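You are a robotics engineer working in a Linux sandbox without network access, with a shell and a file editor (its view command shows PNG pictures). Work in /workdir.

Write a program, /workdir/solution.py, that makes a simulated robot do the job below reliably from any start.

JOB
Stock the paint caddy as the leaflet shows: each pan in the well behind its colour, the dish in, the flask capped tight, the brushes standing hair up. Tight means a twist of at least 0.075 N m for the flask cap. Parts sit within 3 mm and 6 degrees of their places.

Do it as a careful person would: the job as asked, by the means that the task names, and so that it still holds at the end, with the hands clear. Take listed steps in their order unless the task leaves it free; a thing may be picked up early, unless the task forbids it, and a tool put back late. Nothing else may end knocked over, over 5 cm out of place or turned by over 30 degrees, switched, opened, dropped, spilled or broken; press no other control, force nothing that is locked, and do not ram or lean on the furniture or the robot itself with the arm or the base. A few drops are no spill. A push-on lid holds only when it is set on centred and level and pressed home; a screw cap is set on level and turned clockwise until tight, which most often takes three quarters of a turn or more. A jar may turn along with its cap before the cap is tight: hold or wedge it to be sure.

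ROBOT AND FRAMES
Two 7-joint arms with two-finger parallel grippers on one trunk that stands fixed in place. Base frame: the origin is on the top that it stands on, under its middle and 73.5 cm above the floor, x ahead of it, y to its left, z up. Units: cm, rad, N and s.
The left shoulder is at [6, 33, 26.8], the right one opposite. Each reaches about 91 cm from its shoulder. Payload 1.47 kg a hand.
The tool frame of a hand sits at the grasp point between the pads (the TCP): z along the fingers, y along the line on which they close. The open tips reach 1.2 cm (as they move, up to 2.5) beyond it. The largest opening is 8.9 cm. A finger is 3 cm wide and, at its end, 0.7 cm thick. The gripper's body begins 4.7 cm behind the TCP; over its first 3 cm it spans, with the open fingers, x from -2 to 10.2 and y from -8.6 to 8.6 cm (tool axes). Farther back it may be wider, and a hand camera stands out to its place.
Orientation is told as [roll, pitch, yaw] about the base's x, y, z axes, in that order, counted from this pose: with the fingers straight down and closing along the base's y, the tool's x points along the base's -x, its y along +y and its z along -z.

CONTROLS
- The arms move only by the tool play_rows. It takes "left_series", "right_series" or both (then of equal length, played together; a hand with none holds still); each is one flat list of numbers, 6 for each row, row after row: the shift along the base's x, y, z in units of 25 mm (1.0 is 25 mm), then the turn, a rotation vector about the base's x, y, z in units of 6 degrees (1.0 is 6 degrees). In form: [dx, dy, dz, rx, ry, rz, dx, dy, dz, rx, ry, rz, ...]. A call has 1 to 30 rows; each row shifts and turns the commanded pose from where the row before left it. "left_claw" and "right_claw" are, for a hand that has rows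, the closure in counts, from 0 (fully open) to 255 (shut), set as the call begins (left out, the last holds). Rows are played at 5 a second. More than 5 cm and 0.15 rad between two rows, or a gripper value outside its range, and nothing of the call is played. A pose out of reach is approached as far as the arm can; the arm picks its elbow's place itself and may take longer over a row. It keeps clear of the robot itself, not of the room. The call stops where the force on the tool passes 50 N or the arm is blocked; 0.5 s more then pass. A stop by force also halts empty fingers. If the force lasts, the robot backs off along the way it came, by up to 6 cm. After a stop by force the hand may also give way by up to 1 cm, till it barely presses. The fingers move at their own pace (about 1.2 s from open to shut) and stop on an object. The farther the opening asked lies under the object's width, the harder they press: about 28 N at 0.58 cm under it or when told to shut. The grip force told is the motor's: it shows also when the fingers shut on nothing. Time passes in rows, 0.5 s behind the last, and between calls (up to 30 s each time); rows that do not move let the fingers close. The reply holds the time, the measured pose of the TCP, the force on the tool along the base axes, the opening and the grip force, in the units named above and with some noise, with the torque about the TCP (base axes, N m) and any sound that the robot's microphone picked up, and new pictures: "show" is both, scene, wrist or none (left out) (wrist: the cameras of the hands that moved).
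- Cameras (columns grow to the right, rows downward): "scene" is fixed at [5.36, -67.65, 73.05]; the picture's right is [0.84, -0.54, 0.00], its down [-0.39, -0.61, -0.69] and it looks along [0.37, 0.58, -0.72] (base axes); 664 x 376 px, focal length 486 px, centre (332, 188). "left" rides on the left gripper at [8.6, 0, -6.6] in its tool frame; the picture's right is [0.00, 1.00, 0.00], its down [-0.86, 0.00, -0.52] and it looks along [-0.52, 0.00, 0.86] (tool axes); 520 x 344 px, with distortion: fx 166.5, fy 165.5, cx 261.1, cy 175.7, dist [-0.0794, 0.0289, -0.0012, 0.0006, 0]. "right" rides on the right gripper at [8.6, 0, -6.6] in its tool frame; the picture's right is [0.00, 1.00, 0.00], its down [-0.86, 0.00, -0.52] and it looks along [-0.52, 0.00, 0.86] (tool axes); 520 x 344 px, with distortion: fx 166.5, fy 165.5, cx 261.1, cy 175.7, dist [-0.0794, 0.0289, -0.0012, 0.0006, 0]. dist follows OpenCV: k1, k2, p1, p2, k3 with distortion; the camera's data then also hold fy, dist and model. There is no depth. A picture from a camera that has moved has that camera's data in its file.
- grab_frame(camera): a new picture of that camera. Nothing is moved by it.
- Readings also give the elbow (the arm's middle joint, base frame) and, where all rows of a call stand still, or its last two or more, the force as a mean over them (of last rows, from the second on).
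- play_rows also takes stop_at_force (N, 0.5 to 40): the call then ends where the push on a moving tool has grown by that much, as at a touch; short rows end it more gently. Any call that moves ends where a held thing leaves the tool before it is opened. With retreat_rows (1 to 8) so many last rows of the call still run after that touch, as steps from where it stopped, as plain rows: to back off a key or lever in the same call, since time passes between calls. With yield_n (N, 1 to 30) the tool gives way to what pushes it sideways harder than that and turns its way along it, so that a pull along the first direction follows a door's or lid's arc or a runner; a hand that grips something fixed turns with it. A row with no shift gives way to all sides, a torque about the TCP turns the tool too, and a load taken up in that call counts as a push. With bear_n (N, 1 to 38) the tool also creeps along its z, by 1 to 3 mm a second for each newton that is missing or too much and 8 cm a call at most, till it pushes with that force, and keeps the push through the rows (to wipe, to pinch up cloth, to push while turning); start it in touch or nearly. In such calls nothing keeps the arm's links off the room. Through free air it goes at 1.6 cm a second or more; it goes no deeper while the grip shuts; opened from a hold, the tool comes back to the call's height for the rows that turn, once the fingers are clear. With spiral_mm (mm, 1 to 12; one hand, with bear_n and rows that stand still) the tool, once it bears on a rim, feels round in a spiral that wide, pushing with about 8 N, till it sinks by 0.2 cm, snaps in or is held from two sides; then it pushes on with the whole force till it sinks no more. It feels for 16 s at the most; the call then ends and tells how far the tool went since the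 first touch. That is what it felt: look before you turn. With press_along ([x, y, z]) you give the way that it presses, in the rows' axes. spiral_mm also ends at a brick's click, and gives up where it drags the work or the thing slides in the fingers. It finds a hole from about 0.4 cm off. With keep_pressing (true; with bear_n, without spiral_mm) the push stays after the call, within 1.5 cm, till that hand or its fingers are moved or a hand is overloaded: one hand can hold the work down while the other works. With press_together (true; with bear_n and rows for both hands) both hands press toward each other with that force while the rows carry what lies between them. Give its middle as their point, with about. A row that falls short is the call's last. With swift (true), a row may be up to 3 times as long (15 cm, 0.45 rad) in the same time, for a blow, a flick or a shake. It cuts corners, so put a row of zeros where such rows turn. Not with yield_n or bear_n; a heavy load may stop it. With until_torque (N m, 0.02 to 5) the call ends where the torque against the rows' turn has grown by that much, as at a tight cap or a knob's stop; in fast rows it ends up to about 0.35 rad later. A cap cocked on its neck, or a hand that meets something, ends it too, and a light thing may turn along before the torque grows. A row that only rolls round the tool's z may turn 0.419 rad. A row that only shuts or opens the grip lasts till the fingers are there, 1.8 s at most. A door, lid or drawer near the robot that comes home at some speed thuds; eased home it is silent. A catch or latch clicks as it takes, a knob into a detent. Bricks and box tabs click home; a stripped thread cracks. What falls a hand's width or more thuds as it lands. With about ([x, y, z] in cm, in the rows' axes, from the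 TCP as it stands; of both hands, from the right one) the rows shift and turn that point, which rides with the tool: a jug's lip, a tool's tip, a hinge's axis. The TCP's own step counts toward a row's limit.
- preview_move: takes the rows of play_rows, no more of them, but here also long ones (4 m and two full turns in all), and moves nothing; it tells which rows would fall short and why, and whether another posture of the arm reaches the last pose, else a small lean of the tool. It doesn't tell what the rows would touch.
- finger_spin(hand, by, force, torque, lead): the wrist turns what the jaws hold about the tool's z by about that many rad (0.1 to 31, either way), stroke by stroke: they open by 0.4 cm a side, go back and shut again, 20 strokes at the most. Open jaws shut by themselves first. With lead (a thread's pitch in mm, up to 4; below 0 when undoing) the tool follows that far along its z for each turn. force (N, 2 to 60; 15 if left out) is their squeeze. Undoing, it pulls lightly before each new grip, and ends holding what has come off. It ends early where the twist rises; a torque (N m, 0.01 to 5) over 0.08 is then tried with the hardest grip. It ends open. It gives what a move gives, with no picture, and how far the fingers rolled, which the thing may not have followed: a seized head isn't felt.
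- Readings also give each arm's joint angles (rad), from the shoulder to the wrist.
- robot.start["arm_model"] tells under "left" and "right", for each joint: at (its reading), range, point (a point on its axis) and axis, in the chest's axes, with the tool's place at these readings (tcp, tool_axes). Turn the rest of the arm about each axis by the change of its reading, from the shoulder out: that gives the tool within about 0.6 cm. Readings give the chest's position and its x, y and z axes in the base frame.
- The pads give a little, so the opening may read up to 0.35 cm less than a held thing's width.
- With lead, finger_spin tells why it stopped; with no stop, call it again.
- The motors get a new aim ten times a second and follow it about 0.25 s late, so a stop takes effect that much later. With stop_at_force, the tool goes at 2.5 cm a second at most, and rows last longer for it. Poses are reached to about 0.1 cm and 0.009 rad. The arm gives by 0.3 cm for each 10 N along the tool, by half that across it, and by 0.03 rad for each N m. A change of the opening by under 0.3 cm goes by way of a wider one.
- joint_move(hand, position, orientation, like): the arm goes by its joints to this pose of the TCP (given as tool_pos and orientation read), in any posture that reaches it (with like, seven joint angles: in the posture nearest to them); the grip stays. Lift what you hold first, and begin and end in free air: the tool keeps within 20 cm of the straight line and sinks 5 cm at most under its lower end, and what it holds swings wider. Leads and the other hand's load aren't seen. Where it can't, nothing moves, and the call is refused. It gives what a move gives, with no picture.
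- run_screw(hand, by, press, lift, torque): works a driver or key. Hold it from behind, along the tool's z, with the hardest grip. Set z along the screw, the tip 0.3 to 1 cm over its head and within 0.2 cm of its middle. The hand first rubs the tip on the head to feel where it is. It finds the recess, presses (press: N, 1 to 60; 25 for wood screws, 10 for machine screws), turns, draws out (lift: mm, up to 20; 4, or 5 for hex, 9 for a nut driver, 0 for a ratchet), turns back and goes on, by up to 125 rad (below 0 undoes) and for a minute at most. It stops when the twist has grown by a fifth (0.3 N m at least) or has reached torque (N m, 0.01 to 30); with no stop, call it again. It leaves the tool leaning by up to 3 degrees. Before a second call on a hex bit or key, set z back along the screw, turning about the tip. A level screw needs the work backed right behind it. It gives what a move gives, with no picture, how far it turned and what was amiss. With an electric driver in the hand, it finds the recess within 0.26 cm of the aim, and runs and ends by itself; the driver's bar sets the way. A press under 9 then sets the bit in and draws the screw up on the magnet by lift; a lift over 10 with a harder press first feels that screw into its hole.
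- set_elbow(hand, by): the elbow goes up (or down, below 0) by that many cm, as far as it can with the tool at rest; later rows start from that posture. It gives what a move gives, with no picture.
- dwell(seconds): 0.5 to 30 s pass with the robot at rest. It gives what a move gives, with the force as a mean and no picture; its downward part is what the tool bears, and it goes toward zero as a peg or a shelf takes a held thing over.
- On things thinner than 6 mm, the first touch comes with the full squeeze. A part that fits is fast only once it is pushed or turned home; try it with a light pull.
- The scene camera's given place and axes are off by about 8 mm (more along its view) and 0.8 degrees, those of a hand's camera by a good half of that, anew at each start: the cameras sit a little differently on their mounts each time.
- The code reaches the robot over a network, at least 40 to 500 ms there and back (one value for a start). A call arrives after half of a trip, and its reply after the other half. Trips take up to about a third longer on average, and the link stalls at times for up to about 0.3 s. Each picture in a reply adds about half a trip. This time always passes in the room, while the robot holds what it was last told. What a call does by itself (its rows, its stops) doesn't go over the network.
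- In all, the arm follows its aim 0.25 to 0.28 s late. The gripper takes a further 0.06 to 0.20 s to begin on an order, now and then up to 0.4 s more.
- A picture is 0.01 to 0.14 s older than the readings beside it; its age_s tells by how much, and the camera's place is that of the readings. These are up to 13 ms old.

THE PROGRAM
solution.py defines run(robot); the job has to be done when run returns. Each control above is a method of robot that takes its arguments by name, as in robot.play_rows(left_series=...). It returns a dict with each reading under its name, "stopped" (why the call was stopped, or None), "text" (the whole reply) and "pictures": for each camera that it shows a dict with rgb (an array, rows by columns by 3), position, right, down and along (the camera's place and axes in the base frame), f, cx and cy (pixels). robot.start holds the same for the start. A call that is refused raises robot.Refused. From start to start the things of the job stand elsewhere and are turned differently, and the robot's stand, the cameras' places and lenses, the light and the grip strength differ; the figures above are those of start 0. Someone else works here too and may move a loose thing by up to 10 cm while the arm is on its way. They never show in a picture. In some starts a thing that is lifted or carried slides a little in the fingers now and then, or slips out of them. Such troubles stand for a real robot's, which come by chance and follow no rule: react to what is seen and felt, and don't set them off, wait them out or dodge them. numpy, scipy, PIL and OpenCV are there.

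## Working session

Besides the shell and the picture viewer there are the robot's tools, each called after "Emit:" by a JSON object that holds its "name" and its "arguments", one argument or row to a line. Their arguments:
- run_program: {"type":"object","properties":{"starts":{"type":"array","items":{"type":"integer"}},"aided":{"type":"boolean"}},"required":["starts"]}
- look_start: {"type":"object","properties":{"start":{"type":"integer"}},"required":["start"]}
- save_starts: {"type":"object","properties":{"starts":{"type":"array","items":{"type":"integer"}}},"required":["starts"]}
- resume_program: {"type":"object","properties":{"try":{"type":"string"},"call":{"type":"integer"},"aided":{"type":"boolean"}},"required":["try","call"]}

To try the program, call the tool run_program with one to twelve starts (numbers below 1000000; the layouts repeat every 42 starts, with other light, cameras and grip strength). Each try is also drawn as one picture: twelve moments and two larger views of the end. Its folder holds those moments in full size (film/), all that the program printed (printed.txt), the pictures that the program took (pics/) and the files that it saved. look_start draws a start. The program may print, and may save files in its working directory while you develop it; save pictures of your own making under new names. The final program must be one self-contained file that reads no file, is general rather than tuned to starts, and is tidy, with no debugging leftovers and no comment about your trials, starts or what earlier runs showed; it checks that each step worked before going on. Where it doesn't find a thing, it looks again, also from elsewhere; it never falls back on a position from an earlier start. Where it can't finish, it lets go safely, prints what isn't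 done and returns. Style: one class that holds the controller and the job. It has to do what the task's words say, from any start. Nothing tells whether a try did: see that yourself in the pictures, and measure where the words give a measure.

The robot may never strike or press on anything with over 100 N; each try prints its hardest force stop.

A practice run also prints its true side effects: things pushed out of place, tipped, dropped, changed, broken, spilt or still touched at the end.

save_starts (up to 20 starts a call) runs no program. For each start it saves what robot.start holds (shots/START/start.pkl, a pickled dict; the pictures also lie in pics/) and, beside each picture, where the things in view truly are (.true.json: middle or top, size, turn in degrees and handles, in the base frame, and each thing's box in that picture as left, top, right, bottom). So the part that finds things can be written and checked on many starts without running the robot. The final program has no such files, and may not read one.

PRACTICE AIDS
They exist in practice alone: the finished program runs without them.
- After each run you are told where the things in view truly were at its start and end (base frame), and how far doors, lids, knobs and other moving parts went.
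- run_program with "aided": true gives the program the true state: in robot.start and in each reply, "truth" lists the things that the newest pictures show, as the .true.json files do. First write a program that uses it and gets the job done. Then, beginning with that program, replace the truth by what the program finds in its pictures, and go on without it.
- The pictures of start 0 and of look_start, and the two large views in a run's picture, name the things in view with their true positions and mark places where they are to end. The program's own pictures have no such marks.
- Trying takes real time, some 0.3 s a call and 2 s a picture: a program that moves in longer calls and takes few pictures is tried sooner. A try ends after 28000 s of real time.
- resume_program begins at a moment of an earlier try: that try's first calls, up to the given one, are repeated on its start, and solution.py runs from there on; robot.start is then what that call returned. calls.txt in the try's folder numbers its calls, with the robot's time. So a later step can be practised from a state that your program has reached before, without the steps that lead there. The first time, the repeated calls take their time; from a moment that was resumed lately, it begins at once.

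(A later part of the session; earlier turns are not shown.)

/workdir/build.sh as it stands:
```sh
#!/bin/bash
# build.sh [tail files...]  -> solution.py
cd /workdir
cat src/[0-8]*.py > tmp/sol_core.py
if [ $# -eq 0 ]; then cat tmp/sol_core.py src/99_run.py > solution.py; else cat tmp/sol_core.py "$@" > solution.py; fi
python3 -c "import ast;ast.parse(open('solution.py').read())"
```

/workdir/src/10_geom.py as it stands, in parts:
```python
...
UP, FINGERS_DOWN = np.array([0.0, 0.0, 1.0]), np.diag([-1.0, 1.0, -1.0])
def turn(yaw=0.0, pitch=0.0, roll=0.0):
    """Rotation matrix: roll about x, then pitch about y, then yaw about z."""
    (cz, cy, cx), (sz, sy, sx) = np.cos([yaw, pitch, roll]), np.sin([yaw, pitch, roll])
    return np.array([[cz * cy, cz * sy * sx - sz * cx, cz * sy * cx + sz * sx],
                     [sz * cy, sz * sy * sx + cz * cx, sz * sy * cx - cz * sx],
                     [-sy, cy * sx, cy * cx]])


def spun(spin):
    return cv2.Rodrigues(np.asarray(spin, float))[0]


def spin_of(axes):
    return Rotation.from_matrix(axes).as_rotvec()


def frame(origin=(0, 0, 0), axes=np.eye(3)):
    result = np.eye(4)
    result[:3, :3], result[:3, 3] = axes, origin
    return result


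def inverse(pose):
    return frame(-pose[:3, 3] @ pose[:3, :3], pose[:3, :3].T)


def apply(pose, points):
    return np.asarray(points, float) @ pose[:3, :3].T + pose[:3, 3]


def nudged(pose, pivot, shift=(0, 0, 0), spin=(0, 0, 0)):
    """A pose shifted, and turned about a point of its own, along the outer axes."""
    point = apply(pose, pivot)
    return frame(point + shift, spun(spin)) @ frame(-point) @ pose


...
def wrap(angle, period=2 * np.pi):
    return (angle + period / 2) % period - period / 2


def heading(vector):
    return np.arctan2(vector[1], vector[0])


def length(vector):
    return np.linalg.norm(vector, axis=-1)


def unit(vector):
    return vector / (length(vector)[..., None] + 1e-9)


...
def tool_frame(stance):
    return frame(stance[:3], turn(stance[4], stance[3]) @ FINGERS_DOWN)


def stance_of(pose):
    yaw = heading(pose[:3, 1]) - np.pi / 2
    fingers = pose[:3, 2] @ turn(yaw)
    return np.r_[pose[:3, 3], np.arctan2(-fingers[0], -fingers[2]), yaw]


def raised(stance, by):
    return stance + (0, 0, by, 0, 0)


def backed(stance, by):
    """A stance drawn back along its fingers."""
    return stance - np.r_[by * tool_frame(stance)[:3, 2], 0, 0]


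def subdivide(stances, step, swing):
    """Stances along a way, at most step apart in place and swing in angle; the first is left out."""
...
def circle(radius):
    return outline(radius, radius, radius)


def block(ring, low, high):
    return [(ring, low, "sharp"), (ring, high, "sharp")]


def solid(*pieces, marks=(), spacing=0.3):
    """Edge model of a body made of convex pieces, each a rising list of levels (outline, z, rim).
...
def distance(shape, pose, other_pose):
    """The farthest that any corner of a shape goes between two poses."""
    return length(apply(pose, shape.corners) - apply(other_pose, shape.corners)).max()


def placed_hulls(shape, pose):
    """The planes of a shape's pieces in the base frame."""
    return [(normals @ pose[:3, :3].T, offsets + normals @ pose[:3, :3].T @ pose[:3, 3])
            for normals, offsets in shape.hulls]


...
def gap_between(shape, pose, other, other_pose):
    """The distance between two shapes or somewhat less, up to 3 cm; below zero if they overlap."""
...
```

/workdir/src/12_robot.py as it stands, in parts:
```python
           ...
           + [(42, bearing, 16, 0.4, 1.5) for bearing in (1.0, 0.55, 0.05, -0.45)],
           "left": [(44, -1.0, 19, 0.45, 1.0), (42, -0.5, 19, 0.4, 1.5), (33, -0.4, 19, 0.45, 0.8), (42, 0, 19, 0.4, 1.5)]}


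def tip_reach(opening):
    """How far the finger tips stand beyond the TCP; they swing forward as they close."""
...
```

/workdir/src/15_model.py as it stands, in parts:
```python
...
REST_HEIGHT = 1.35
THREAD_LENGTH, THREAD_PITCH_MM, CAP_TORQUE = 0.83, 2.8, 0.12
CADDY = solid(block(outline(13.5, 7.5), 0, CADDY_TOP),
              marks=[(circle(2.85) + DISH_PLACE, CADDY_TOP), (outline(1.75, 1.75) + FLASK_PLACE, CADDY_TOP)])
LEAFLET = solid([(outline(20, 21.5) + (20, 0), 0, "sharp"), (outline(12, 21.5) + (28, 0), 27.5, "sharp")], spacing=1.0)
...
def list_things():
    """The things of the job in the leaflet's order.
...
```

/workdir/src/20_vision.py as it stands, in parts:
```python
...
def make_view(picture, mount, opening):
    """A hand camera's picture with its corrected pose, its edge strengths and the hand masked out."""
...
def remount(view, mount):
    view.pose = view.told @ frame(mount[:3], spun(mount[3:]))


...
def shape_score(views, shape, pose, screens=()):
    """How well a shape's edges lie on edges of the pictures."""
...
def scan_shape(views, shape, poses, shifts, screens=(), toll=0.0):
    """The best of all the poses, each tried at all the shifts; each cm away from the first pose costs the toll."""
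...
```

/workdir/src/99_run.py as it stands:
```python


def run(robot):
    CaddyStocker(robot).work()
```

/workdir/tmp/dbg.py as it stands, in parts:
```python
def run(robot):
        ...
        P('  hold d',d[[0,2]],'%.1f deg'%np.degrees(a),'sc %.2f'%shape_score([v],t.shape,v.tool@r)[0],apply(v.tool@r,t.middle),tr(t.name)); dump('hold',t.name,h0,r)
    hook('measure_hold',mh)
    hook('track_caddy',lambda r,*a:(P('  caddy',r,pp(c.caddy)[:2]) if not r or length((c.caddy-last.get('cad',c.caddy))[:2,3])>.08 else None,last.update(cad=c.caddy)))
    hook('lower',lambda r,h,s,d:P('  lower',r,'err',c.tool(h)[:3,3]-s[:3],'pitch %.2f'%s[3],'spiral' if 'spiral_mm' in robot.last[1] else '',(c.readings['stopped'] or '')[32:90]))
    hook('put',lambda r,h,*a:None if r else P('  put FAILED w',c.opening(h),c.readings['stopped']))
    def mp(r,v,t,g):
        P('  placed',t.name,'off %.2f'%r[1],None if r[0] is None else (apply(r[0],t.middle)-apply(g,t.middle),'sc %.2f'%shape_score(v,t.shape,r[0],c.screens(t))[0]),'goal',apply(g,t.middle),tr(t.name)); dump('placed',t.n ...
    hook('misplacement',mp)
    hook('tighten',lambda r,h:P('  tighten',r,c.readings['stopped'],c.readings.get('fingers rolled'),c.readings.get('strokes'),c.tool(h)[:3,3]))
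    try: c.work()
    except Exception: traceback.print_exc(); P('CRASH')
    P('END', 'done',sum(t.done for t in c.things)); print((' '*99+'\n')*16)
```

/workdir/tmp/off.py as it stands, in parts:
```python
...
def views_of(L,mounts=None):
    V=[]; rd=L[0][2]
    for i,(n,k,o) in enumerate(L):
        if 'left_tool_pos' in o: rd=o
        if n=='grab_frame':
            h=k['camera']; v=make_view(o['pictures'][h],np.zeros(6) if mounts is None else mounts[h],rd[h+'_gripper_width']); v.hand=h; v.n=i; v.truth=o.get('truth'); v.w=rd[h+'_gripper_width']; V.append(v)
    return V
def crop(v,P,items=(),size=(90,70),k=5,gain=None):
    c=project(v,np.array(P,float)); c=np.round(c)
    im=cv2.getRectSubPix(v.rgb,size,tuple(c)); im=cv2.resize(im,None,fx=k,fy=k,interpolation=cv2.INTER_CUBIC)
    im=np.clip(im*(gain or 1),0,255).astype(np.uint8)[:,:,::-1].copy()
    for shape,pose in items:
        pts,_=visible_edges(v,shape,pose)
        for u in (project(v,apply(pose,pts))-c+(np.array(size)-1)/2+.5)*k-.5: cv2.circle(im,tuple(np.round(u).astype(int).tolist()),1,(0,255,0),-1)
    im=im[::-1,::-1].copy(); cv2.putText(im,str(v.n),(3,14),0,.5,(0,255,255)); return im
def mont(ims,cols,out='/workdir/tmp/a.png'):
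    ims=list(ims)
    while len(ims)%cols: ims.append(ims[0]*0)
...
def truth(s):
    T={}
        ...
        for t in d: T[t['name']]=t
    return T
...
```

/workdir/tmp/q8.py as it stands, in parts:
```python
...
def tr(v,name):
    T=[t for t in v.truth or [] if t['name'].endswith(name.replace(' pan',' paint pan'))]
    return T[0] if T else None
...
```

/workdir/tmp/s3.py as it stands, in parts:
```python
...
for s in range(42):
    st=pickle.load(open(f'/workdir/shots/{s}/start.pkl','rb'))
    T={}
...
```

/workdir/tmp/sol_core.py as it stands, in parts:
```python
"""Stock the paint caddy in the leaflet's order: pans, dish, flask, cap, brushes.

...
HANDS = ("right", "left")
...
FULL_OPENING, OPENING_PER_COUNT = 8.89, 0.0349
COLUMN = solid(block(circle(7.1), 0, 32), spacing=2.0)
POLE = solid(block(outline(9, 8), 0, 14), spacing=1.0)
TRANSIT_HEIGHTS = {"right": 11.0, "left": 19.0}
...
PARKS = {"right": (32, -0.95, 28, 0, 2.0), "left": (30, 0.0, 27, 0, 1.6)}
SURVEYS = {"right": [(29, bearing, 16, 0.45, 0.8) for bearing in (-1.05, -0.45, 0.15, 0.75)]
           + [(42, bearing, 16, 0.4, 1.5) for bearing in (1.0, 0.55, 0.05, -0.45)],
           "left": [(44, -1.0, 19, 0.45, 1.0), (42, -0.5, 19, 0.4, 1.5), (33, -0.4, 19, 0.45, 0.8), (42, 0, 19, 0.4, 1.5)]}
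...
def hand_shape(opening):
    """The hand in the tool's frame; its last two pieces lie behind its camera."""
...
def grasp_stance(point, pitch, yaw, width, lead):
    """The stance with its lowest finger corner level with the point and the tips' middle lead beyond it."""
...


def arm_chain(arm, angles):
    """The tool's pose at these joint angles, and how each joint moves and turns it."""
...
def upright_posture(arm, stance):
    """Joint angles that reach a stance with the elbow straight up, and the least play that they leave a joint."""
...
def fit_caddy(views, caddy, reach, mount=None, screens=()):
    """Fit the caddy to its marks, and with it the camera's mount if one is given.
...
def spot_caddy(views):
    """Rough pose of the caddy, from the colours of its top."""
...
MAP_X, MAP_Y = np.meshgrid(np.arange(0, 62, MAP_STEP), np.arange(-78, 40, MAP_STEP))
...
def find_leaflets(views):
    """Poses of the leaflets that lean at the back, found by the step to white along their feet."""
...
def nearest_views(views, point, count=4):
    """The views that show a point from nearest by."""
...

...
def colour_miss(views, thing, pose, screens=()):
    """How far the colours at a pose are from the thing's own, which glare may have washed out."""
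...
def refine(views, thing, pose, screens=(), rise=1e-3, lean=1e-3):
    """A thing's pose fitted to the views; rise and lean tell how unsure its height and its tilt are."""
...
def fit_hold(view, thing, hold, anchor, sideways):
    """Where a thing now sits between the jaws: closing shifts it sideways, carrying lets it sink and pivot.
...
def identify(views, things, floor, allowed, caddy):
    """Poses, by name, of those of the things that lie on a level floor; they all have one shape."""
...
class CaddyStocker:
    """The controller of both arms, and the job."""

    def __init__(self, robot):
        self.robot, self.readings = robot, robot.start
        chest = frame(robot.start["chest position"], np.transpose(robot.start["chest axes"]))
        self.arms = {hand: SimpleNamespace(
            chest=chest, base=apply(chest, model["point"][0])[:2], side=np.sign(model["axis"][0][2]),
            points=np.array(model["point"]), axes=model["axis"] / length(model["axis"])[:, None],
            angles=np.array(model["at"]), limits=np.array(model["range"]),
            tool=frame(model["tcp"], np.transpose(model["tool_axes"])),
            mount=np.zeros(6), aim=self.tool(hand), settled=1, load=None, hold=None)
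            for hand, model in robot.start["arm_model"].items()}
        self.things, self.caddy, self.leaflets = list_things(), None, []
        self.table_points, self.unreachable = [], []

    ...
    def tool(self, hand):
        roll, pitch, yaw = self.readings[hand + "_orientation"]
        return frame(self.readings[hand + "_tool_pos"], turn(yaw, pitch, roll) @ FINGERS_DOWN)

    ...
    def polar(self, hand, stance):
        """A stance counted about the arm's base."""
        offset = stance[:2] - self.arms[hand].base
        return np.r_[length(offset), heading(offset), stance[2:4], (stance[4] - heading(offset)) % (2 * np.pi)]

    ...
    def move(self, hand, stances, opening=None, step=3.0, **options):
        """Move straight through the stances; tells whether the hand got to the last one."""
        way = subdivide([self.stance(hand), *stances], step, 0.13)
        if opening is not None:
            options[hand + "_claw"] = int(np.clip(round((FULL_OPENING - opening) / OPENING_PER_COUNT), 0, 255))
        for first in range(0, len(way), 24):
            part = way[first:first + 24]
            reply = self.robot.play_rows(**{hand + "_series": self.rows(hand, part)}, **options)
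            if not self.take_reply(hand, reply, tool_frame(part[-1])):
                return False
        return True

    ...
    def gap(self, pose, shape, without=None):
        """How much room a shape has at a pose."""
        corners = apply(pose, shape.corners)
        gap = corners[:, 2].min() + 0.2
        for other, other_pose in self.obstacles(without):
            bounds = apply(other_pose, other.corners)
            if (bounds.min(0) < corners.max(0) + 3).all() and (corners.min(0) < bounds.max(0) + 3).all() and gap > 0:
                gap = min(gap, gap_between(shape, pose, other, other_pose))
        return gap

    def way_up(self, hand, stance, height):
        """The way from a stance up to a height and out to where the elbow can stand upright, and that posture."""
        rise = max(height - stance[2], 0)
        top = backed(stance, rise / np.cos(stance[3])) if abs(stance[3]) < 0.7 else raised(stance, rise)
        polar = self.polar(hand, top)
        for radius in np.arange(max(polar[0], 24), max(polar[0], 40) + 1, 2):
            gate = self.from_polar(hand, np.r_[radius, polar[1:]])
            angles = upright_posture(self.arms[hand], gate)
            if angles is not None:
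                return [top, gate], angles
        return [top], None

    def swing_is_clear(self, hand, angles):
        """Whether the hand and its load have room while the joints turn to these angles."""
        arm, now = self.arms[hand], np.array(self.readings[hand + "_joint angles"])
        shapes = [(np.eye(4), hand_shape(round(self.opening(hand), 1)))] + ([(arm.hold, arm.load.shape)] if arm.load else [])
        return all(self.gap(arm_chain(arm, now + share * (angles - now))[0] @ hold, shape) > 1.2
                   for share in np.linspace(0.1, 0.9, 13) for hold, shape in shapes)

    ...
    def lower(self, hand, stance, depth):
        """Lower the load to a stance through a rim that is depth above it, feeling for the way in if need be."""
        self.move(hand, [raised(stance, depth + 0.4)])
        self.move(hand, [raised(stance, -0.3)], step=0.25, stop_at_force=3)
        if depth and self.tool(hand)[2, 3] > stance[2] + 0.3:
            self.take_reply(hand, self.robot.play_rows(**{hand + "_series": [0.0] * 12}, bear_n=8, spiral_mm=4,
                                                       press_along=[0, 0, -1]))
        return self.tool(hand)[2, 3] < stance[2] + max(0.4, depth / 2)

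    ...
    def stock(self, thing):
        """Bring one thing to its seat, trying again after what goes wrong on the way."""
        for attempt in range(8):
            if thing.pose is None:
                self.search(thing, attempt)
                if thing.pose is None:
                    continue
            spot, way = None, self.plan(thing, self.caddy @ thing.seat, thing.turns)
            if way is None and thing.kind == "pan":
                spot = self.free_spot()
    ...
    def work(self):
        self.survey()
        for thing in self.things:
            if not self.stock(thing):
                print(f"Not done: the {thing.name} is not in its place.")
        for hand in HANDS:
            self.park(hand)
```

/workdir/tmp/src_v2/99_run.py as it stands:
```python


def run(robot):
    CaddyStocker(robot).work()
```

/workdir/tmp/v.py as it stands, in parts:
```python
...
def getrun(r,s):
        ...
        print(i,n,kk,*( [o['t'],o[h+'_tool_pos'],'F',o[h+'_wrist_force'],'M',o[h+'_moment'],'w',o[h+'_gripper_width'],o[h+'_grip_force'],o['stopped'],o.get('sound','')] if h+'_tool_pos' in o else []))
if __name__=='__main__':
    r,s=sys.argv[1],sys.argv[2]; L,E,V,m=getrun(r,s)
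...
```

```bash
cd /workdir && cat > src/35_grasp.py <<'E'


# ---------------------------------------------------------------- grasps

PITCHES = (0, 0.3, -0.3, 0.5, -0.5, 0.62, 0.75, 0.9, 1.07)


def pitch_cost(pitch):
    return abs(pitch) + 1.5 * pitch ** 2


def closing_lines(thing):
    """The lines along which the jaws can close on a thing as it lies: direction, width, twist and cost.

    A twist is a turn of the jaws against the line, which they take out as they close.
    """
    axes = thing.pose[:3, :3]
    if len(thing.widths) == 2:
        lines = [(side * axes[:, 1], thing.widths[0], 0, 0) for side in (1, -1)]
        extra = 0.0 if thing.widths[0] == thing.widths[1] else 1.0
        lines += [(side * axes[:, 0], thing.widths[1], twist, extra + 3 * abs(twist))
                  for side in (1, -1) for twist in (0, 0.3, -0.3, 0.6, -0.6)[:5 if extra else 3]]
    elif abs(axes[2, 2]) > 0.99:
        lines = [(axes @ turn(yaw)[:, 1], thing.widths[0], 0, 0) for yaw in np.arange(12) * np.pi / 6]
    else:
        lines = [(side * unit(np.cross(UP, axes[:, 2])), thing.widths[0], 0, 0) for side in (1, -1)]
    return [(line, width, twist, cost + 4 * abs(line[2])) for line, width, twist, cost in lines if abs(line[2]) < 0.5]


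def list_grasps(thing):
    """Ways to take hold of a thing as it lies. Upright, deep, centred and widely opened ones cost least."""
    grasps, offsets = [], (0, 0.5, -0.5, 1, -1)[:5 if len(thing.widths) == 2 else 3]
    for (line, width, twist, cost), (rank, anchor) in itertools.product(closing_lines(thing), enumerate(thing.anchors)):
        yaw = heading(line) - np.pi / 2 + twist
        squaring = np.cross(line, turn(yaw)[:, 1])
        squared = nudged(thing.pose, anchor, spin=unit(squaring) * np.arcsin(length(squaring)))
        for pitch, depth, offset in itertools.product(PITCHES, (0.95, 0.55, 0.25, 0, -0.3), offsets):
            lead = np.clip(2.2 * pitch, -1.05, 1.05) + offset
            stance = grasp_stance(apply(thing.pose, anchor) - depth * UP, pitch, yaw, width, lead)
            total = cost + 0.4 * rank + pitch_cost(pitch) + 1.5 * abs(offset) - 1.5 * depth + (depth < 0)
            grasps += [SimpleNamespace(cost=total + extra, stance=stance, squared=squared, anchor=anchor, width=width,
                                       opening=round(width + room + 2.8 * length(squaring), 1))
                       for room, extra in ((1.4, 0), (0.7, 0.4))]
    return grasps
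E
cat > src/40_ctrl.py <<'E'


# ---------------------------------------------------------------- the controller and the job

class CaddyStocker:
    """The controller of both arms, and the job."""

    def __init__(self, robot):
        self.robot, self.readings = robot, robot.start
        chest = frame(robot.start["chest position"], np.transpose(robot.start["chest axes"]))
        self.arms = {hand: SimpleNamespace(
            chest=chest, base=apply(chest, model["point"][0])[:2], side=np.sign(model["axis"][0][2]),
            points=np.array(model["point"]), axes=unit(np.array(model["axis"])), angles=np.array(model["at"]),
            limits=np.array(model["range"]), tool=frame(model["tcp"], np.transpose(model["tool_axes"])),
            mount=np.zeros(6), aim=self.tool(hand), settled=1, load=None, grasp=None, hold=None)
            for hand, model in robot.start["arm_model"].items()}
        self.things, self.caddy, self.leaflets = list_things(), None, []
        self.bare_places, self.failed_stances, self.strains, self.cap_is_tight = [], [], {}, False

    # ------------------------------------------------------------ moving

    def tool(self, hand):
        roll, pitch, yaw = self.readings[hand + "_orientation"]
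        return frame(self.readings[hand + "_tool_pos"], turn(yaw, pitch, roll) @ FINGERS_DOWN)

    def opening(self, hand):
        return self.readings[hand + "_gripper_width"]

    def holding(self, hand, width):
        return max(width - 0.45, width / 3) < self.opening(hand) < width + 0.25

    def stance(self, hand):
        return stance_of(self.arms[hand].aim)

    def polar(self, hand, stance):
        """A stance counted about the arm's base."""
        offset = stance[:2] - self.arms[hand].base
        return np.r_[length(offset), heading(offset), stance[2:4], (stance[4] - heading(offset)) % (2 * np.pi)]

    def from_polar(self, hand, polar):
        radius, bearing, z, pitch, yaw = polar
        return np.r_[self.arms[hand].base + radius * turn(bearing)[:2, 0], z, pitch, bearing + yaw]

    def take_reply(self, hand, reply, aim=None):
        """Note the readings, the commanded pose and a load that has slipped; tells whether the hand is at its aim.

        The commanded pose starts anew at the tool after a call that was cut short.
        """
        self.readings, arm = reply, self.arms[hand]
        tool, whole = self.tool(hand), aim is not None and not reply["stopped"]
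        if whole:
            shift, spin = (tool - aim)[:3, 3], spin_of(tool[:3, :3] @ aim[:3, :3].T)
            whole = length(shift) < 0.5 and length(spin) < 0.03
        arm.settled = min(arm.settled + 1, 5) if whole else 1
        arm.aim = nudged(aim, (0, 0, 0), shift / arm.settled, spin / arm.settled) if whole else tool
        if arm.load and not self.holding(hand, arm.grasp.width):
            arm.load.last_place, arm.load = (arm.load.last_place + tool[:3, 3]) / 2, None
            return False
        if arm.load:
            arm.load.last_place = apply(tool @ arm.hold, arm.load.middle)
        return whole

    def play(self, hand, stances, **options):
        """One call with a row for each stance; tells whether the hand got to the last one."""
        poses = [self.arms[hand].aim] + [tool_frame(stance) for stance in stances]
        rows = [np.r_[(after - before)[:3, 3] / 2.5, np.degrees(spin_of(after[:3, :3] @ before[:3, :3].T)) / 6]
                for before, after in zip(poses, poses[1:])]
        reply = self.robot.play_rows(**{hand + "_series": np.ravel(rows).tolist()}, **options)
        return self.take_reply(hand, reply, None if "bear_n" in options else poses[-1])

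    def move(self, hand, stances, step=3.0, **options):
        """Move straight through the stances; tells whether the hand got to the last one."""
        way = subdivide([self.stance(hand), *stances], step, 0.13)
        return all(self.play(hand, way[first:first + 24], **options) for first in range(0, len(way), 24))

    def grip(self, hand, opening):
        claw = int(np.clip(round((FULL_OPENING - opening) / OPENING_PER_COUNT), 0, 255))
        self.readings = self.robot.play_rows(**{hand + "_series": [0.0] * 12, hand + "_claw": claw})

    def fixtures(self):
        """Shapes and poses of the robot's columns, the leaflets and the caddy, which may be all but touched."""
        return ([(COLUMN, frame((*arm.base, 0))) for arm in self.arms.values()] + [(POLE, frame((2, 0, 0)))]
                + [(LEAFLET, pose) for pose in self.leaflets]
                + ([] if self.caddy is None else [(CADDY, self.caddy @ frame(-0.2 * UP))]))

    def obstacles(self, without=None):
        return self.fixtures() + [(thing.shape, thing.pose) for thing in self.things
                                  if thing.pose is not None and thing is not without]

    def gap(self, shape, pose, without=None):
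        """How much room a shape has at a pose."""
        corners = apply(pose, shape.corners)
        gap, low, high = corners[:, 2].min() + 0.2, corners.min(0) - 3, corners.max(0) + 3
        for other, other_pose in self.obstacles(without):
            bounds = apply(other_pose, other.corners)
            if gap > 0 and (bounds.min(0) < high).all() and (low < bounds.max(0)).all():
                gap = min(gap, gap_between(shape, pose, other, other_pose))
        return gap

    def is_clear(self, hand, poses, room):
        """Whether the hand and its load have that much room at all the poses."""
        arm = self.arms[hand]
        parts = [(hand_shape(round(self.opening(hand), 1)), np.eye(4))] + ([(arm.load.shape, arm.hold)] if arm.load else [])
        return all(self.gap(shape, pose @ hold) > room for pose in poses for shape, hold in parts)

    def way_up(self, hand, stance, height):
        """The way from a stance up to a height and out to where the elbow can stand upright, and that posture."""
        top = raised(stance, max(height - stance[2], 0))
        polar = self.polar(hand, top)
        for radius in np.arange(max(polar[0], 24), max(polar[0], 40) + 1, 2):
            gate = self.from_polar(hand, np.r_[radius, polar[1:]])
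            angles, play = upright_posture(self.arms[hand], gate)
            if play > 0.15:
                return [top, gate], angles
        return [top], None

    def swing(self, hand, stance):
        """Go to a stance by the joints, with the elbow upright; tells whether the robot found a way."""
        try:
            reply = self.robot.joint_move(hand=hand, position=stance[:3].tolist(),
                                          orientation=[0.0, float(stance[3]), float(wrap(stance[4]))],
                                          like=upright_posture(self.arms[hand], stance)[0].tolist())
        except self.robot.Refused:
            return False
        self.arms[hand].settled = 5
        self.take_reply(hand, reply, tool_frame(stance))
        return True

    def travel(self, hand, target, opening=None):
        """Go up as far as need be, across and gently down to the target; tells whether the hand got there."""
        arm, load = self.arms[hand], self.arms[hand].load
        for height in TRANSIT_HEIGHTS[hand] + np.arange(0, 19, 3):
            leaving, _ = self.way_up(hand, self.stance(hand), height)
            arriving, angles = self.way_up(hand, target, height)
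            if angles is None:
                return False
            legs = [stance for leg in (leaving, arriving) for stance in subdivide(leg, 2.0, 1.0)]
            self.move(hand, leaving if self.is_clear(hand, map(tool_frame, legs), 0.2) else leaving[:1])
            if arm.load is not load:
                return False
            if opening is not None and abs(opening - self.opening(hand)) > 0.15:
                self.grip(hand, opening)
            now = np.array(self.readings[hand + "_joint angles"])
            arc = [arm_chain(arm, now + share * (angles - now))[0] for share in np.linspace(0.1, 0.9, 13)]
            if self.is_clear(hand, map(tool_frame, legs), 0.2) and self.is_clear(hand, arc, 1.5):
                break
        if not self.swing(hand, arriving[-1]):
            _, bearing, _, _, yaw = (self.polar(hand, self.stance(hand)) + self.polar(hand, target)) / 2
            self.move(hand, self.way_up(hand, self.stance(hand), 24)[0])
            if not (self.swing(hand, self.from_polar(hand, (36, bearing, 26, 0, yaw))) and arm.load is load
                    and self.swing(hand, self.way_up(hand, target, 24)[0][-1])):
                return False
        if arm.load is not load or self.readings["stopped"]:
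            return False
        way = [self.stance(hand), np.r_[target[:2], self.stance(hand)[2], target[3:]], target]
        return all(length((end - start)[:3]) < 0.2 or self.move(hand, [end], stop_at_force=10)
                   for start, end in zip(way, way[1:]))

    def park(self, hand):
        target = self.from_polar(hand, PARKS[hand])
        if length((self.stance(hand) - target)[:3]) > 2:
            self.travel(hand, target, FULL_OPENING)

    def make_way(self, hand):
        """Park the hand that is not this one."""
        self.park(HANDS[1 - HANDS.index(hand)])
E
cat > src/50_see.py <<'E'

    # ------------------------------------------------------------ seeing

    def look(self, hand):
        picture = self.robot.grab_frame(camera=hand)["pictures"][hand]
        return make_view(picture, self.arms[hand].mount, self.opening(hand))

    def look_from(self, hand, polars):
        """Views from these stances, or from higher up and nearer to the arm where there is no room."""
        self.make_way(hand)
        arm, views = self.arms[hand], []
        for radius, bearing, z, pitch, yaw in polars:
            for step in range(8):
                stance = self.from_polar(hand, (max(radius - 2 * step, min(radius, 30)), bearing, z + 2 * step, pitch, yaw))
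                if self.elbow_room(hand, stance) > 3 and self.gap(hand_shape(8.9), tool_frame(stance)) > 2:
                    break
            self.travel(hand, stance, None if arm.load else FULL_OPENING)
            views.append(self.look(hand))
        return views

    def look_around(self, hand, point):
        """Views of a point on the table from four sides, at two slants."""
        radius, bearing = self.polar(hand, np.r_[point[:3], 0, 0])[:2]
        polars = []
        for outward, across, z, pitch, yaw in ROUND_VIEWS:
            reach = np.clip(radius + outward, 28, 52)
            polars.append((reach, bearing + across / reach, z, pitch, yaw))
        return self.look_from(hand, polars)

    def screens(self, without=None):
        """The hulls of the caddy and of the things, which may hide one another."""
        return placed_hulls(CADDY, self.caddy) + [
            hull for thing in self.things if thing.pose is not None and thing is not without
            for hull in placed_hulls(thing.shape, thing.pose)]

    def move_caddy(self, pose):
        for thing in self.things:
            if thing.done:
                thing.pose = pose @ inverse(self.caddy) @ thing.pose
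        self.caddy = pose

    def find_caddy(self, hand, calibrate=False):
        """Fit the caddy, and if asked the hand's camera, to the caddy's marks; returns the views, if they agree."""
        arm = self.arms[hand]
        for attempt in range(4):
            views = self.look_around(hand, self.caddy[:3, 3])
            for guess in (lambda: self.caddy, lambda: spot_caddy(views)):
                caddy, mount = guess(), np.zeros(6) if calibrate else None
                for reach in (1.3, 0.6, 0.3):
                    caddy, mount, agreeing = fit_caddy(views, caddy, reach, mount)
                if agreeing >= (24 if calibrate else 10):
                    self.move_caddy(caddy)
                    arm.mount = mount if calibrate else arm.mount
                    return views
            self.move_caddy(spot_caddy(views + (self.look_from(hand, SURVEYS[hand]) if attempt else [])))
        return []

    def track_caddy(self, view, load=()):
        """Follow the caddy by its marks; tells whether it is still about where it was."""
        screens = [*self.screens(), *load]
        for reach in (0.4, 1.2):
            caddy, _, agreeing = fit_caddy([view], self.caddy, reach, screens=screens)
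            if agreeing >= 3:
                self.move_caddy(caddy)
                return True
        return shape_score([view], CADDY, self.caddy, screens[1:]) > 0.25

    def find_things(self, views, things):
        """Place those of the things that the views show lying about."""
        ground, allowed = np.dstack([MAP_X, MAP_Y, 0 * MAP_X + 0.5]), np.ones(MAP_X.shape, bool)
        for shape, pose in self.fixtures():
            (normals, offsets), = placed_hulls(shape, pose)
            allowed &= (ground @ normals.T - offsets).max(2) > 0
        for _, group in itertools.groupby(things, lambda thing: id(thing.shape)):
            group = list(group)
            found = identify(views, group, REST_HEIGHT if group[0].kind == "brush" else 0, allowed, self.caddy)
            for thing in group:
                thing.pose = found.get(thing.name)
                if thing.pose is not None and thing.kind != "brush":
                    self.bare_places.append(thing.pose[:2, 3])

    def survey(self):
        """Find the caddy, calibrate both cameras on it and find the rest; tells whether the caddy was found."""
        views = self.look_from("right", SURVEYS["right"])
        self.caddy = spot_caddy(views)
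        close = self.find_caddy("right", calibrate=True)
        if not close:
            return False
        for view in views:
            remount(view, self.arms["right"].mount)
        views += close
        self.leaflets = find_leaflets(views)
        close = self.find_caddy("left", calibrate=True)
        if close:
            views += close + self.look_from("left", SURVEYS["left"])
            self.leaflets = find_leaflets(views)
        self.find_things(views, self.things)
        return True

    def search(self, thing, attempt):
        """Look over the table again for all that is not stocked yet."""
        views = self.look_from("right", SURVEYS["right"])
        self.find_things(views, [other for other in self.things if not other.done and other.kind != "brush"])

    def find_again(self, view, thing, pose):
        """The thing's pose in a view from close by, or None if it is not about where it should be."""
        screens, steps = self.screens(thing), np.arange(-0.6, 0.7, 0.1)
        shifts = np.array([(x, y, 0) for x in steps for y in steps])
        pose = refine([view], thing, scan_shape([view], thing.shape, [pose], shifts, screens, toll=0.05), screens)
        shown = shape_score([view], thing.shape, pose, screens) > 0.2 and colour_miss([view], thing, pose, screens) < 0.5
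        return pose if shown else None

    def shows_seated(self, views, thing):
        """Whether the views show a thing sitting in its seat."""
        screens, seat = self.screens(thing), self.caddy @ thing.seat
        pose = refine(views, thing, seat, screens, rise=0.15, lean=0.05)
        return shape_score(views, thing.shape, pose, screens) > 0.3 and distance(thing.shape, pose, seat) < 0.4
E
cat > src/60_plan.py <<'E'

    # ------------------------------------------------------------ planning

    def elbow_room(self, hand, stance):
        """How far a stance keeps out of the zone around the other arm's base."""
        return min(length(stance[:2] - arm.base) for other, arm in self.arms.items() if other != hand) - 22

    def strain(self, hand, stance, opening, without=None):
        """A cost for standing there with cramped fingers and joints; infinite if it will not do."""
        pose = tool_frame(stance)
        key = (hand, opening, without is None, *np.round(pose[:3], 2).ravel())
        if key not in self.strains:
            self.strains[key], room = np.inf, self.elbow_room(hand, stance)
            failed = any(other == hand and length((stance - bad)[:3]) < 1.5 and length(wrap((stance - bad)[3:])) < 0.1
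                         for other, bad in self.failed_stances)
            gap = -1 if failed or room < 0 else self.gap(hand_shape(opening), pose, without)
            play = upright_posture(self.arms[hand], stance)[1] if gap > 0.25 else -1
            if play > -0.02 and self.way_up(hand, stance, TRANSIT_HEIGHTS[hand])[1] is not None:
                self.strains[key] = (1.5 * max(0.7 - gap, 0) + 15 * max(0.12 - play, 0) + 0.5 * max(4 - room, 0)
                                     + 0.03 * (self.polar(hand, stance)[4] - np.pi) ** 2)
        return self.strains[key]

    def free_place(self, thing):
        """The place on the table, among those where things stood, with the most room for a hand."""
        area = cv2.convexHull(np.float32(self.bare_places or [self.caddy[:2, 3]]))
        places = [np.array([x, y]) for x in np.arange(16, 46, 1.5) for y in np.arange(-70, 20, 1.5)
                  if cv2.pointPolygonTest(area, (x, y), True) > -1.5]
        edges = np.vstack([apply(pose, shape.points)[:, :2] for shape, pose in self.obstacles(thing)])

        def merit(place):
            radius = length(place - self.arms["right"].base)
            on_caddy = (abs(apply(inverse(self.caddy), np.r_[place, 0])[:2]) < CADDY.corners.max(0)[:2]).all()
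            return min(length(edges - place).min(), 9) - 0.5 * max(26 - radius, 0) - 0.02 * radius - 99 * on_caddy

        return max(places, key=merit)

    def goals(self, thing, hold, place=None):
        """Poses that a held thing can be given, with costs: in its seat, or else at a place on the table.

        There it may stand upright or lie on its side, which is half the way up from its head.
        """
        if place is None:
            seat = self.caddy @ thing.seat @ frame(UP * THREAD_LENGTH * (thing.kind == "cap"))
            return [(0, seat @ frame(axes=turn(yaw))) for yaw in np.arange(thing.turns) * 2 * np.pi / thing.turns]
        goals, line = [], inverse(hold)[:3, 1]
        for quarter, yaw in itertools.product((0, 1, -1), np.arange(12) * np.pi / 6):
            goal = frame(axes=turn(yaw) @ spun(quarter * np.pi / 2 * line))
            shift = np.r_[place - apply(goal, thing.middle)[:2], -apply(goal, thing.shape.corners)[:, 2].min()]
            if bool(quarter) == (thing.kind == "brush") or (quarter and thing.upside_down):
                goals.append((3.0 * abs(quarter), frame(shift) @ goal))
        return goals

    def best_setting(self, hand, thing, hold, width, place=None):
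        """The cost, the goal and the stance with which a held thing is best set down, or None."""
        ways, opening = [], round(width + 0.8, 1)
        for cost, goal in self.goals(thing, hold, place):
            stance = stance_of(goal @ inverse(hold))
            if not -0.7 < stance[3] < 1.45:
                continue
            fall = max(0.15 - apply(tool_frame(stance), hand_shape(opening).corners)[:, 2].min(), 0)
            if fall < 0.8 and (place is None or self.gap(thing.shape, frame(UP) @ goal, thing) > 1):
                stance, goal = raised(stance, fall), frame(fall * UP) @ goal
                cost += pitch_cost(stance[3]) + 3 * fall + self.strain(hand, stance, opening, thing)
                ways += [(cost, goal, stance)] if np.isfinite(cost) else []
        return min(ways, key=lambda way: way[0], default=None)

    def plan(self, thing):
        """The best hand and grasp to bring a thing to its seat or else to a free place, and that place; or None."""
        self.strains, thing.upside_down = {}, thing.pose[2, 2] < -0.5
        handy = "left" if thing.kind == "brush" else "right"
        ways = [(grasp.cost + 3 * (hand != handy), hand, grasp) for grasp in list_grasps(thing) for hand in HANDS]
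        ways.sort(key=lambda way: way[0])
        for place in (None, self.free_place(thing)):
            best = (np.inf, None)
            for cost, hand, grasp in ways:
                if cost > best[0] - 1:
                    break
                cost += self.strain(hand, grasp.stance, grasp.opening)
                if cost < best[0] - 0.5:
                    hold = inverse(tool_frame(grasp.stance)) @ grasp.squared
                    setting = self.best_setting(hand, thing, hold, grasp.width, place)
                    if setting and cost + setting[0] < best[0]:
                        best = (cost + setting[0], (hand, grasp, place))
            if best[1]:
                return best[1]
        return None
E
./build.sh; cat > tmp/p1.py <<'E'
from off import *
import time
class FR:
    Refused=Exception
def make(s):
    r=FR(); r.start=pickle.load(open(f'/workdir/shots/{s}/start.pkl','rb')); c=CaddyStocker(r); T=truth(s)
    cad=T['paint caddy']; c.caddy=frame((*cad['centre'][:2],0),turn(np.radians(cad['yaw'])))
    c.leaflets=[frame((*np.array(cad['centre'][:2])+(28.7,0),0))]
    for t in c.things:
        k=[v for n,v in T.items() if n.endswith(t.name.replace(' pan',' paint pan'))]
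        if not k: continue
        k=k[0]
        if t.kind=='brush': t.pose=frame(k['centre'],turn(np.radians(k['yaw']),np.pi/2))@frame((0,0,-8)); t.k=k
        else: t.pose=frame((*k['centre'][:2],0),turn(np.radians(k['yaw']))); c.bare_places.append(t.pose[:2,3])
    return c
if __name__=='__main__':
    c=make(7)
    for t in c.things: print(t.name,None if t.pose is None else (t.pose[:3,3],t.pose[:3,2]))
    print(list(truth(7)))
E
cd tmp && python3 p1.py
```

```text
blue pan (array([  9.6, -13.7,   0. ]), array([ 0., -0.,  1.]))
purple pan (array([ 29. , -28.2,   0. ]), array([ 0., -0.,  1.]))
pink pan (array([ 39.4, -20.2,   0. ]), array([0., 0., 1.]))
red pan (array([48.4, -9.5,  0. ]), array([-0.,  0.,  1.]))
orange pan (array([ 21.2, -33.1,   0. ]), array([ 0., -0.,  1.]))
yellow pan (array([ 35.3, -27.6,   0. ]), array([ 0., -0.,  1.]))
black pan (array([ 33.9, -21.3,   0. ]), array([ 0., -0.,  1.]))
grey pan (array([ 23. , -23.6,   0. ]), array([-0.,  0.,  1.]))
brown pan (array([ 39.1, -33. ,   0. ]), array([-0.,  0.,  1.]))
beige pan (array([ 28.8, -21.1,   0. ]), array([ 0., -0.,  1.]))
green pan (array([ 44.4, -26. ,   0. ]), array([-0.,  0.,  1.]))
teal pan (array([ 16.1, -24.4,   0. ]), array([ 0., -0.,  1.]))
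dish (array([ 38.3, -11.9,   0. ]), array([0., 0., 1.]))
flask (array([40.1, -3.1,  0. ]), array([-0.,  0.,  1.]))
cap None
black brush None
blue brush None
red brush (array([39.811, 26.978,  1.7  ]), array([ 0.174, -0.985,  0.   ]))
['paint caddy', 'yellow paint pan', 'orange paint pan', 'red paint pan', 'pink paint pan', 'purple paint pan', 'blue paint pan', 'teal paint pan', 'green paint pan', 'beige paint pan', 'brown paint pan', 'grey paint pan', 'black paint pan', 'mixing dish', 'square water flask', 'thin red brush']
```

```bash
cd /workdir && python3 - <<'E'
def sub(path, old, new, count=1):
    s=open(path).read(); assert old in s,(path,old); open(path,'w').write(s.replace(old,new,count))
p='src/60_plan.py'
sub(p,'def goals(self, thing, hold, place=None):','def goals(self, thing, grasp, place):')
sub(p,'goals, line = [], inverse(hold)[:3, 1]','goals, line = [], tool_frame(grasp.stance)[:3, 1] @ grasp.squared[:3, :3]')
sub(p,'(quarter and thing.upside_down)','(quarter and grasp.squared[2, 2] < -0.5)')
sub(p,'def best_setting(self, hand, thing, hold, width, place=None):','def best_setting(self, hand, thing, grasp, hold, place):')
sub(p,'round(width + 0.8, 1)','round(grasp.width + RELEASE_ROOM, 1)')
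sub(p,'self.goals(thing, hold, place)','self.goals(thing, grasp, place)')
sub(p,'self.strains, thing.upside_down = {}, thing.pose[2, 2] < -0.5','self.strains = {}')
sub(p,'self.best_setting(hand, thing, hold, grasp.width, place)','self.best_setting(hand, thing, grasp, hold, place)')
sub('src/35_grasp.py','PITCHES = (0, 0.3, -0.3, 0.5, -0.5, 0.62, 0.75, 0.9, 1.07)','PITCHES = (0, 0.3, -0.3, 0.5, -0.5, 0.62, 0.75, 0.9, 1.07)\nRELEASE_ROOM, STAND_OFF = 0.8, 3.5')
sub('src/12_robot.py','''(42, 0, 19, 0.4, 1.5)]}
''','''(42, 0, 19, 0.4, 1.5)]}
# Stances about a point: how far outward and across from it, z, pitch and yaw.
ROUND_VIEWS = [(3, -6, 14, 0, 4.8), (0, 0, 13, 0, 3.3), (1, 6, 12, 0.4, 1.7), (5, 0, 12, 0.45, 0.7)]
''')
E
cat > src/70_handle.py <<'E'

    # ------------------------------------------------------------ handling

    def back_off(self, hand):
        self.move(hand, [backed(self.stance(hand), STAND_OFF)])

    def pick(self, hand, thing, grasp):
        """Look at the thing from close by, then take hold of it and lift it; tells whether it is held."""
        arm = self.arms[hand]
        self.make_way(hand)
        if not self.travel(hand, backed(grasp.stance, STAND_OFF), grasp.opening):
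            self.failed_stances.append((hand, grasp.stance))
            return False
        before, thing.last_place = thing.pose, apply(thing.pose, thing.middle)
        thing.pose = self.find_again(self.look(hand), thing, before)
        if thing.pose is None:
            return False
        change = thing.pose @ inverse(before)
        stance = stance_of(change @ tool_frame(grasp.stance))
        self.move(hand, [backed(stance, STAND_OFF - 1), stance], stop_at_force=6)
        there = length(self.tool(hand)[:3, 3] - stance[:3]) < 0.3
        if there:
            self.grip(hand, 0)
        if not there or not self.holding(hand, grasp.width):
            self.failed_stances.append((hand, grasp.stance))
            self.grip(hand, grasp.opening)
            self.back_off(hand)
            return False
        if thing.kind == "cap" and thing.last_place[2] > thing.seat[2, 3]:
            self.take_reply(hand, self.robot.finger_spin(hand=hand, by=-30.0, lead=-THREAD_PITCH_MM))
            stance = self.stance(hand)
        short = apply(inverse(self.tool(hand)), stance[:3]) * (1, 0, 1)
        hold = frame(short) @ inverse(tool_frame(grasp.stance)) @ grasp.squared
        arm.hold = fit_hold(self.look(hand), thing, hold, grasp.anchor, sideways=True)
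        arm.load, arm.grasp, thing.pose = thing, grasp, None
        return True

    def lower(self, hand, stance, sink):
        """Lower the load to a stance through a rim that is sink above it; where it stops short, press and feel."""
        self.move(hand, [raised(stance, sink + 0.5)], stop_at_force=10)
        if self.arms[hand].load:
            self.move(hand, [raised(stance, -0.6)], step=0.25, stop_at_force=3)
        for feeling in ({}, {"spiral_mm": 4}):
            if sink and self.arms[hand].load and self.tool(hand)[2, 3] > stance[2] + 0.3:
                self.play(hand, [self.stance(hand)] * 2, bear_n=8, press_along=[0, 0, -1], **feeling)
        return bool(self.arms[hand].load) and self.tool(hand)[2, 3] < stance[2] + max(0.4, sink / 2)

    def put(self, hand, place):
        """Bring the load into its seat, or to a place on the table, and keep hold of it; tells whether it is there."""
        arm, thing = self.arms[hand], self.arms[hand].load
        sink = thing.sink if place is None else 0.0
        for _ in range(4):
            self.strains = {}
            setting = arm.load and self.best_setting(hand, thing, arm.grasp, arm.hold, place)
            if not setting:
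                return False
            _, goal, stance = setting
            goal, hover = inverse(self.caddy) @ goal, raised(stance, sink + 1.5)
            near = length((hover - self.stance(hand))[:2]) < 1.5 and length(wrap((hover - self.stance(hand))[3:])) < 0.2
            if not (self.move(hand, [hover]) if near else self.travel(hand, hover)):
                self.failed_stances += [(hand, stance)] if arm.load else []
                continue
            view = self.look(hand)
            arm.hold = fit_hold(view, thing, arm.hold, arm.grasp.anchor, sideways=False)
            if place is None and not self.track_caddy(view, placed_hulls(thing.shape, view.tool @ arm.hold)):
                self.find_caddy(hand)
            elif self.lower(hand, stance_of(self.caddy @ goal @ inverse(arm.hold)), sink):
                return True
            elif arm.load:
                self.move(hand, [raised(self.stance(hand), hover[2] - self.stance(hand)[2])])
        return False

    def let_go(self, hand):
        """Ease the jaws, so that the load settles between them, then open them."""
        arm = self.arms[hand]
        thing, arm.load = arm.load, None
        thing.pose = self.tool(hand) @ arm.hold
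        if thing.kind == "brush":
            self.grip(hand, self.opening(hand) + 0.32)
        self.grip(hand, arm.grasp.width + RELEASE_ROOM)

    def tighten(self, hand, cap):
        """Screw the cap down until a fresh grip finds it tight at once; tells whether it does."""
        anchor = apply(self.caddy @ cap.seat, cap.middle)
        grip = grasp_stance(anchor + (THREAD_LENGTH - 0.4) * UP, 0, self.stance(hand)[4], cap.widths[0], 0)
        self.move(hand, [grip], stop_at_force=5)
        for _ in range(4):
            reply = self.robot.finger_spin(hand=hand, by=24.0, torque=CAP_TORQUE, lead=THREAD_PITCH_MM)
            self.take_reply(hand, reply)
            if "torque" in (reply["stopped"] or "") and abs(reply["fingers rolled"]) < 0.3:
                return True
        return False

    def deliver(self, hand, place):
        """Set the load down, in its seat if that can be done, and check it there."""
        arm, thing = self.arms[hand], self.arms[hand].load
        seated = place is None and self.put(hand, None)
        if not seated and arm.load and not self.put(hand, self.free_place(thing)) and arm.load:
            self.move(hand, [raised(self.stance(hand), -self.stance(hand)[2])], stop_at_force=3)
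        if not arm.load:
            return
        self.let_go(hand)
        if seated and thing.kind == "cap":
            self.cap_is_tight = self.tighten(hand, thing)
        self.back_off(hand)
        if seated:
            view = self.look(hand)
            self.track_caddy(view)
            thing.done = self.shows_seated([view], thing) or True
            thing.pose = self.caddy @ thing.seat

    def stock(self, thing):
        """Bring one thing to its seat, trying again after what goes wrong on the way."""
        self.failed_stances, searches = [], 0
        for _ in range(12):
            if thing.pose is None and searches < 3:
                self.search(thing, searches)
                searches = searches + 1 if thing.pose is None else 0
            elif thing.done or thing.pose is None:
                return
            else:
                way = self.plan(thing)
                if way is None:
                    return
                hand, grasp, place = way
                if self.pick(hand, thing, grasp):
                    self.deliver(hand, place)

    def work(self):
        if self.survey():
            for thing in self.things:
                self.stock(thing)
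        for hand in HANDS:
            self.park(hand)
        for thing in self.things:
            if not thing.done:
                print(f"Not done: the {thing.name} is not in its place.")
E
./build.sh; cat > tmp/p2.py <<'E'
from p1 import *
def sim(s,verbose=False):
    c=make(s); red=c.things[-1]
    if red.pose is not None:
        for t,d,r in ((c.things[-3],3.5,.2),(c.things[-2],-3.5,.1)):
            side=unit(np.cross(UP,red.pose[:3,2])); t.pose=frame(red.pose[:3,2]*0+side*d+UP*r)@red.pose
    out=[]; t0=time.time()
    for t in c.things:
        if t.pose is None: 
            if t.kind!='cap': out.append(t.name+' unknown')
            t.pose=c.caddy@t.seat; continue
        for k in range(3):
            t1=time.time(); w=c.plan(t)
            if w is None: out.append('!!!! %s NO PLAN r=%.1f'%(t.name,length(t.pose[:2,3]-c.arms['right'].base))); break
            h,g,place=w; hold=inverse(tool_frame(g.stance))@g.squared; cost,goal,st=c.best_setting(h,t,g,hold,place)
            p0=upright_posture(c.arms[h],g.stance)[1]; p1=upright_posture(c.arms[h],st)[1]
            dep=apply(t.pose,g.anchor)[2]-apply(tool_frame(g.stance),hand_shape(round(g.width,1)).corners)[:,2].min()
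            if verbose or place is not None or min(p0,p1)<.08 or (t.kind!='brush' and (abs(g.stance[3])>.55 or h=='left' or g.width==2)) or (t.kind=='brush' and (h=='right' or g.stance[3]!=-.5)) or time.time()-t1>4:
                out.append('%s %s%s r%.1f>%.1f p%.2f>%.2f w%.1f o%.1f d%.2f play %.2f %.2f %.0fs'%(t.name,h[0],'' if place is None else ' STAGE',c.polar(h,g.stance)[0],c.polar(h,st)[0],g.stance[3],st[3],g.width,g.opening,dep,p0,p1,time.time()-t1))
            t.pose=goal
            if place is None: t.pose=c.caddy@t.seat; break
    print(s,'%.0fs'%(time.time()-t0),*out,sep='\n    ',flush=True)
if __name__=='__main__':
    a=sys.argv[1:]; v=a[0]=='v'
    for s in a[v:]: sim(int(s),v)
E
cd tmp && python3 p2.py v 7 && python3 p2.py 5 12
```

```text
7
    29s
    blue pan r r19.1>33.1 p0.90>0.90 w3.2 o4.6 d0.04 play 0.02 0.24 6s
    purple pan r r23.5>36.2 p0.00>0.00 w3.2 o4.6 d0.00 play 0.09 0.36 1s
    pink pan r r35.8>38.6 p0.00>0.00 w3.2 o4.6 d0.00 play 0.28 0.38 0s
    red pan r r48.5>41.0 p0.00>0.00 w3.2 o4.6 d0.00 play 0.43 0.40 0s
    orange pan r r15.3>43.5 p-0.30>-0.30 w3.2 o4.6 d0.01 play 0.07 0.83 1s
    yellow pan r r29.8>46.0 p0.00>0.00 w3.2 o4.6 d0.00 play 0.24 0.46 0s
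    black pan r r30.2>31.0 p0.00>0.00 w3.2 o3.9 d0.00 play 0.24 0.34 1s
    grey pan r r19.5>33.5 p-0.30>-0.30 w3.2 o4.6 d0.01 play 0.15 0.69 1s
    brown pan r r33.1>36.0 p0.00>0.00 w3.2 o4.6 d0.00 play 0.26 0.36 0s
    beige pan r r25.7>38.6 p0.00>0.00 w3.2 o4.6 d0.00 play 0.16 0.38 0s
    green pan r r39.0>41.3 p0.00>0.00 w3.2 o4.6 d0.00 play 0.31 0.40 0s
    teal pan r r13.3>44.0 p-0.50>-0.50 w3.2 o4.6 d0.02 play 0.09 1.12 1s
    dish r r38.6>25.8 p0.00>0.00 w5.5 o7.0 d0.26 play 0.29 0.17 1s
    flask r r45.3>30.7 p0.00>0.00 w3.4 o4.8 d0.95 play 0.43 0.34 0s
    black brush l r40.6>47.0 p0.90>-0.67 w1.1 o2.5 d0.99 play 0.33 0.73 5s
    blue brush l r34.6>41.6 p0.90>-0.67 w0.9 o2.3 d0.99 play 0.24 1.20 5s
    red brush l r37.6>37.4 p0.90>-0.67 w0.7 o2.1 d0.99 play 0.28 1.10 5s
5
    70s
    blue pan r r11.3>19.5 p-0.50>-0.50 w2.0 o3.4 d0.02 play 0.11 0.39 1s
    black pan r r35.4>14.2 p0.62>0.62 w3.2 o4.6 d0.03 play 0.34 0.14 4s
    grey pan r r18.7>13.4 p-0.50>-0.50 w3.2 o4.6 d0.02 play 0.34 -0.00 11s
    brown pan r r45.5>13.3 p0.75>0.75 w3.2 o4.6 d0.03 play 0.59 0.12 6s
    beige pan r r31.1>13.8 p0.62>0.62 w3.2 o4.6 d0.03 play 0.26 0.11 5s
    black brush l r53.1>70.8 p-0.50>1.07 w1.1 o2.5 d0.97 play 0.74 0.28 9s
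    blue brush l r49.5>65.1 p-0.50>1.07 w0.9 o2.3 d0.97 play 0.91 0.65 9s
    red brush l r51.2>58.5 p-0.50>1.07 w0.7 o2.1 d0.97 play 0.83 0.55 6s
12
    49s
    blue pan r r18.2>20.2 p-0.30>-0.30 w3.2 o4.6 d0.01 play 0.09 0.07 3s
    !!!! purple pan NO PLAN r=48.0
    red pan r r40.3>22.6 p0.00>0.00 w3.2 o4.6 d0.00 play 0.32 0.06 1s
    black pan r r32.5>14.7 p-0.30>-0.30 w2.0 o3.4 d0.01 play 0.65 0.07 6s
    !!!! grey pan NO PLAN r=8.8
    teal pan r r16.9>21.6 p-0.30>-0.30 w3.2 o4.6 d0.01 play 0.07 0.24 1s
    dish r r34.3>15.6 p-0.30>-0.30 w5.5 o7.0 d0.27 play 0.66 0.09 5s
    flask r r37.3>23.0 p0.00>0.00 w3.4 o4.8 d0.95 play 0.34 0.08 0s
    black brush l r49.0>63.0 p0.90>-0.67 w1.1 o2.5 d0.99 play 0.42 0.41 7s
    blue brush l r42.9>54.8 p-0.50>1.07 w0.9 o2.3 d0.97 play 0.92 0.12 6s
    red brush l r45.7>49.5 p-0.50>1.07 w0.7 o2.1 d0.97 play 0.94 0.39 6s
```

```bash
cd /workdir/tmp && cat > q13.py <<'E'
from v import *
L,E,V,m=getrun('015',12)
T=truth(12); g=T['grey paint pan']; print(g, [ (e[2]['grey pan'],e[3]) for e in E if e[1]=='things'][0])
P=np.array(g['centre'])
vs=nearest_views([v for v in V],P,6)
col=solid(block(circle(7.1),0,1.0),block(circle(5.5),1,15),spacing=.5)
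mont([crop(v,P+(-2,0,2),[(col,frame((6,-33,0)))],size=(150,120),k=4) for v in vs],3)
E
python3 q13.py
```

```text
{'name': 'grey paint pan', 'centre': [9.4, -41.1, 0.7], 'size': [2.0, 3.2, 1.4], 'yaw': -100.0, 'tilt': 0, 'foot_top_z': [0.0, 1.5], 'box': [276, 259, 290, 269]} (array([[  0.161,  -0.987,  -0.   ,   9.33 ],
       [  0.987,   0.161,   0.   , -41.1  ],
       [ -0.   ,  -0.   ,   1.   ,  -0.   ],
       [  0.   ,   0.   ,   0.   ,   1.   ]]), [array([[  1.   ,   0.026,   0.   ,  49.5  ],
       [ -0.026,   1.   ,  -0.   , -13.   ],
       [ -0.   ,   0.   ,   1.   ,   0.   ],
       [  0.   ,   0.   ,   0.   ,   1.   ]]), array([[ 1. ,  0. ,  0. , 55.5],
       [ 0. ,  1. ,  0. , 36.5],
       [-0. ,  0. ,  1. ,  0. ],
       [ 0. ,  0. ,  0. ,  1. ]])])
```

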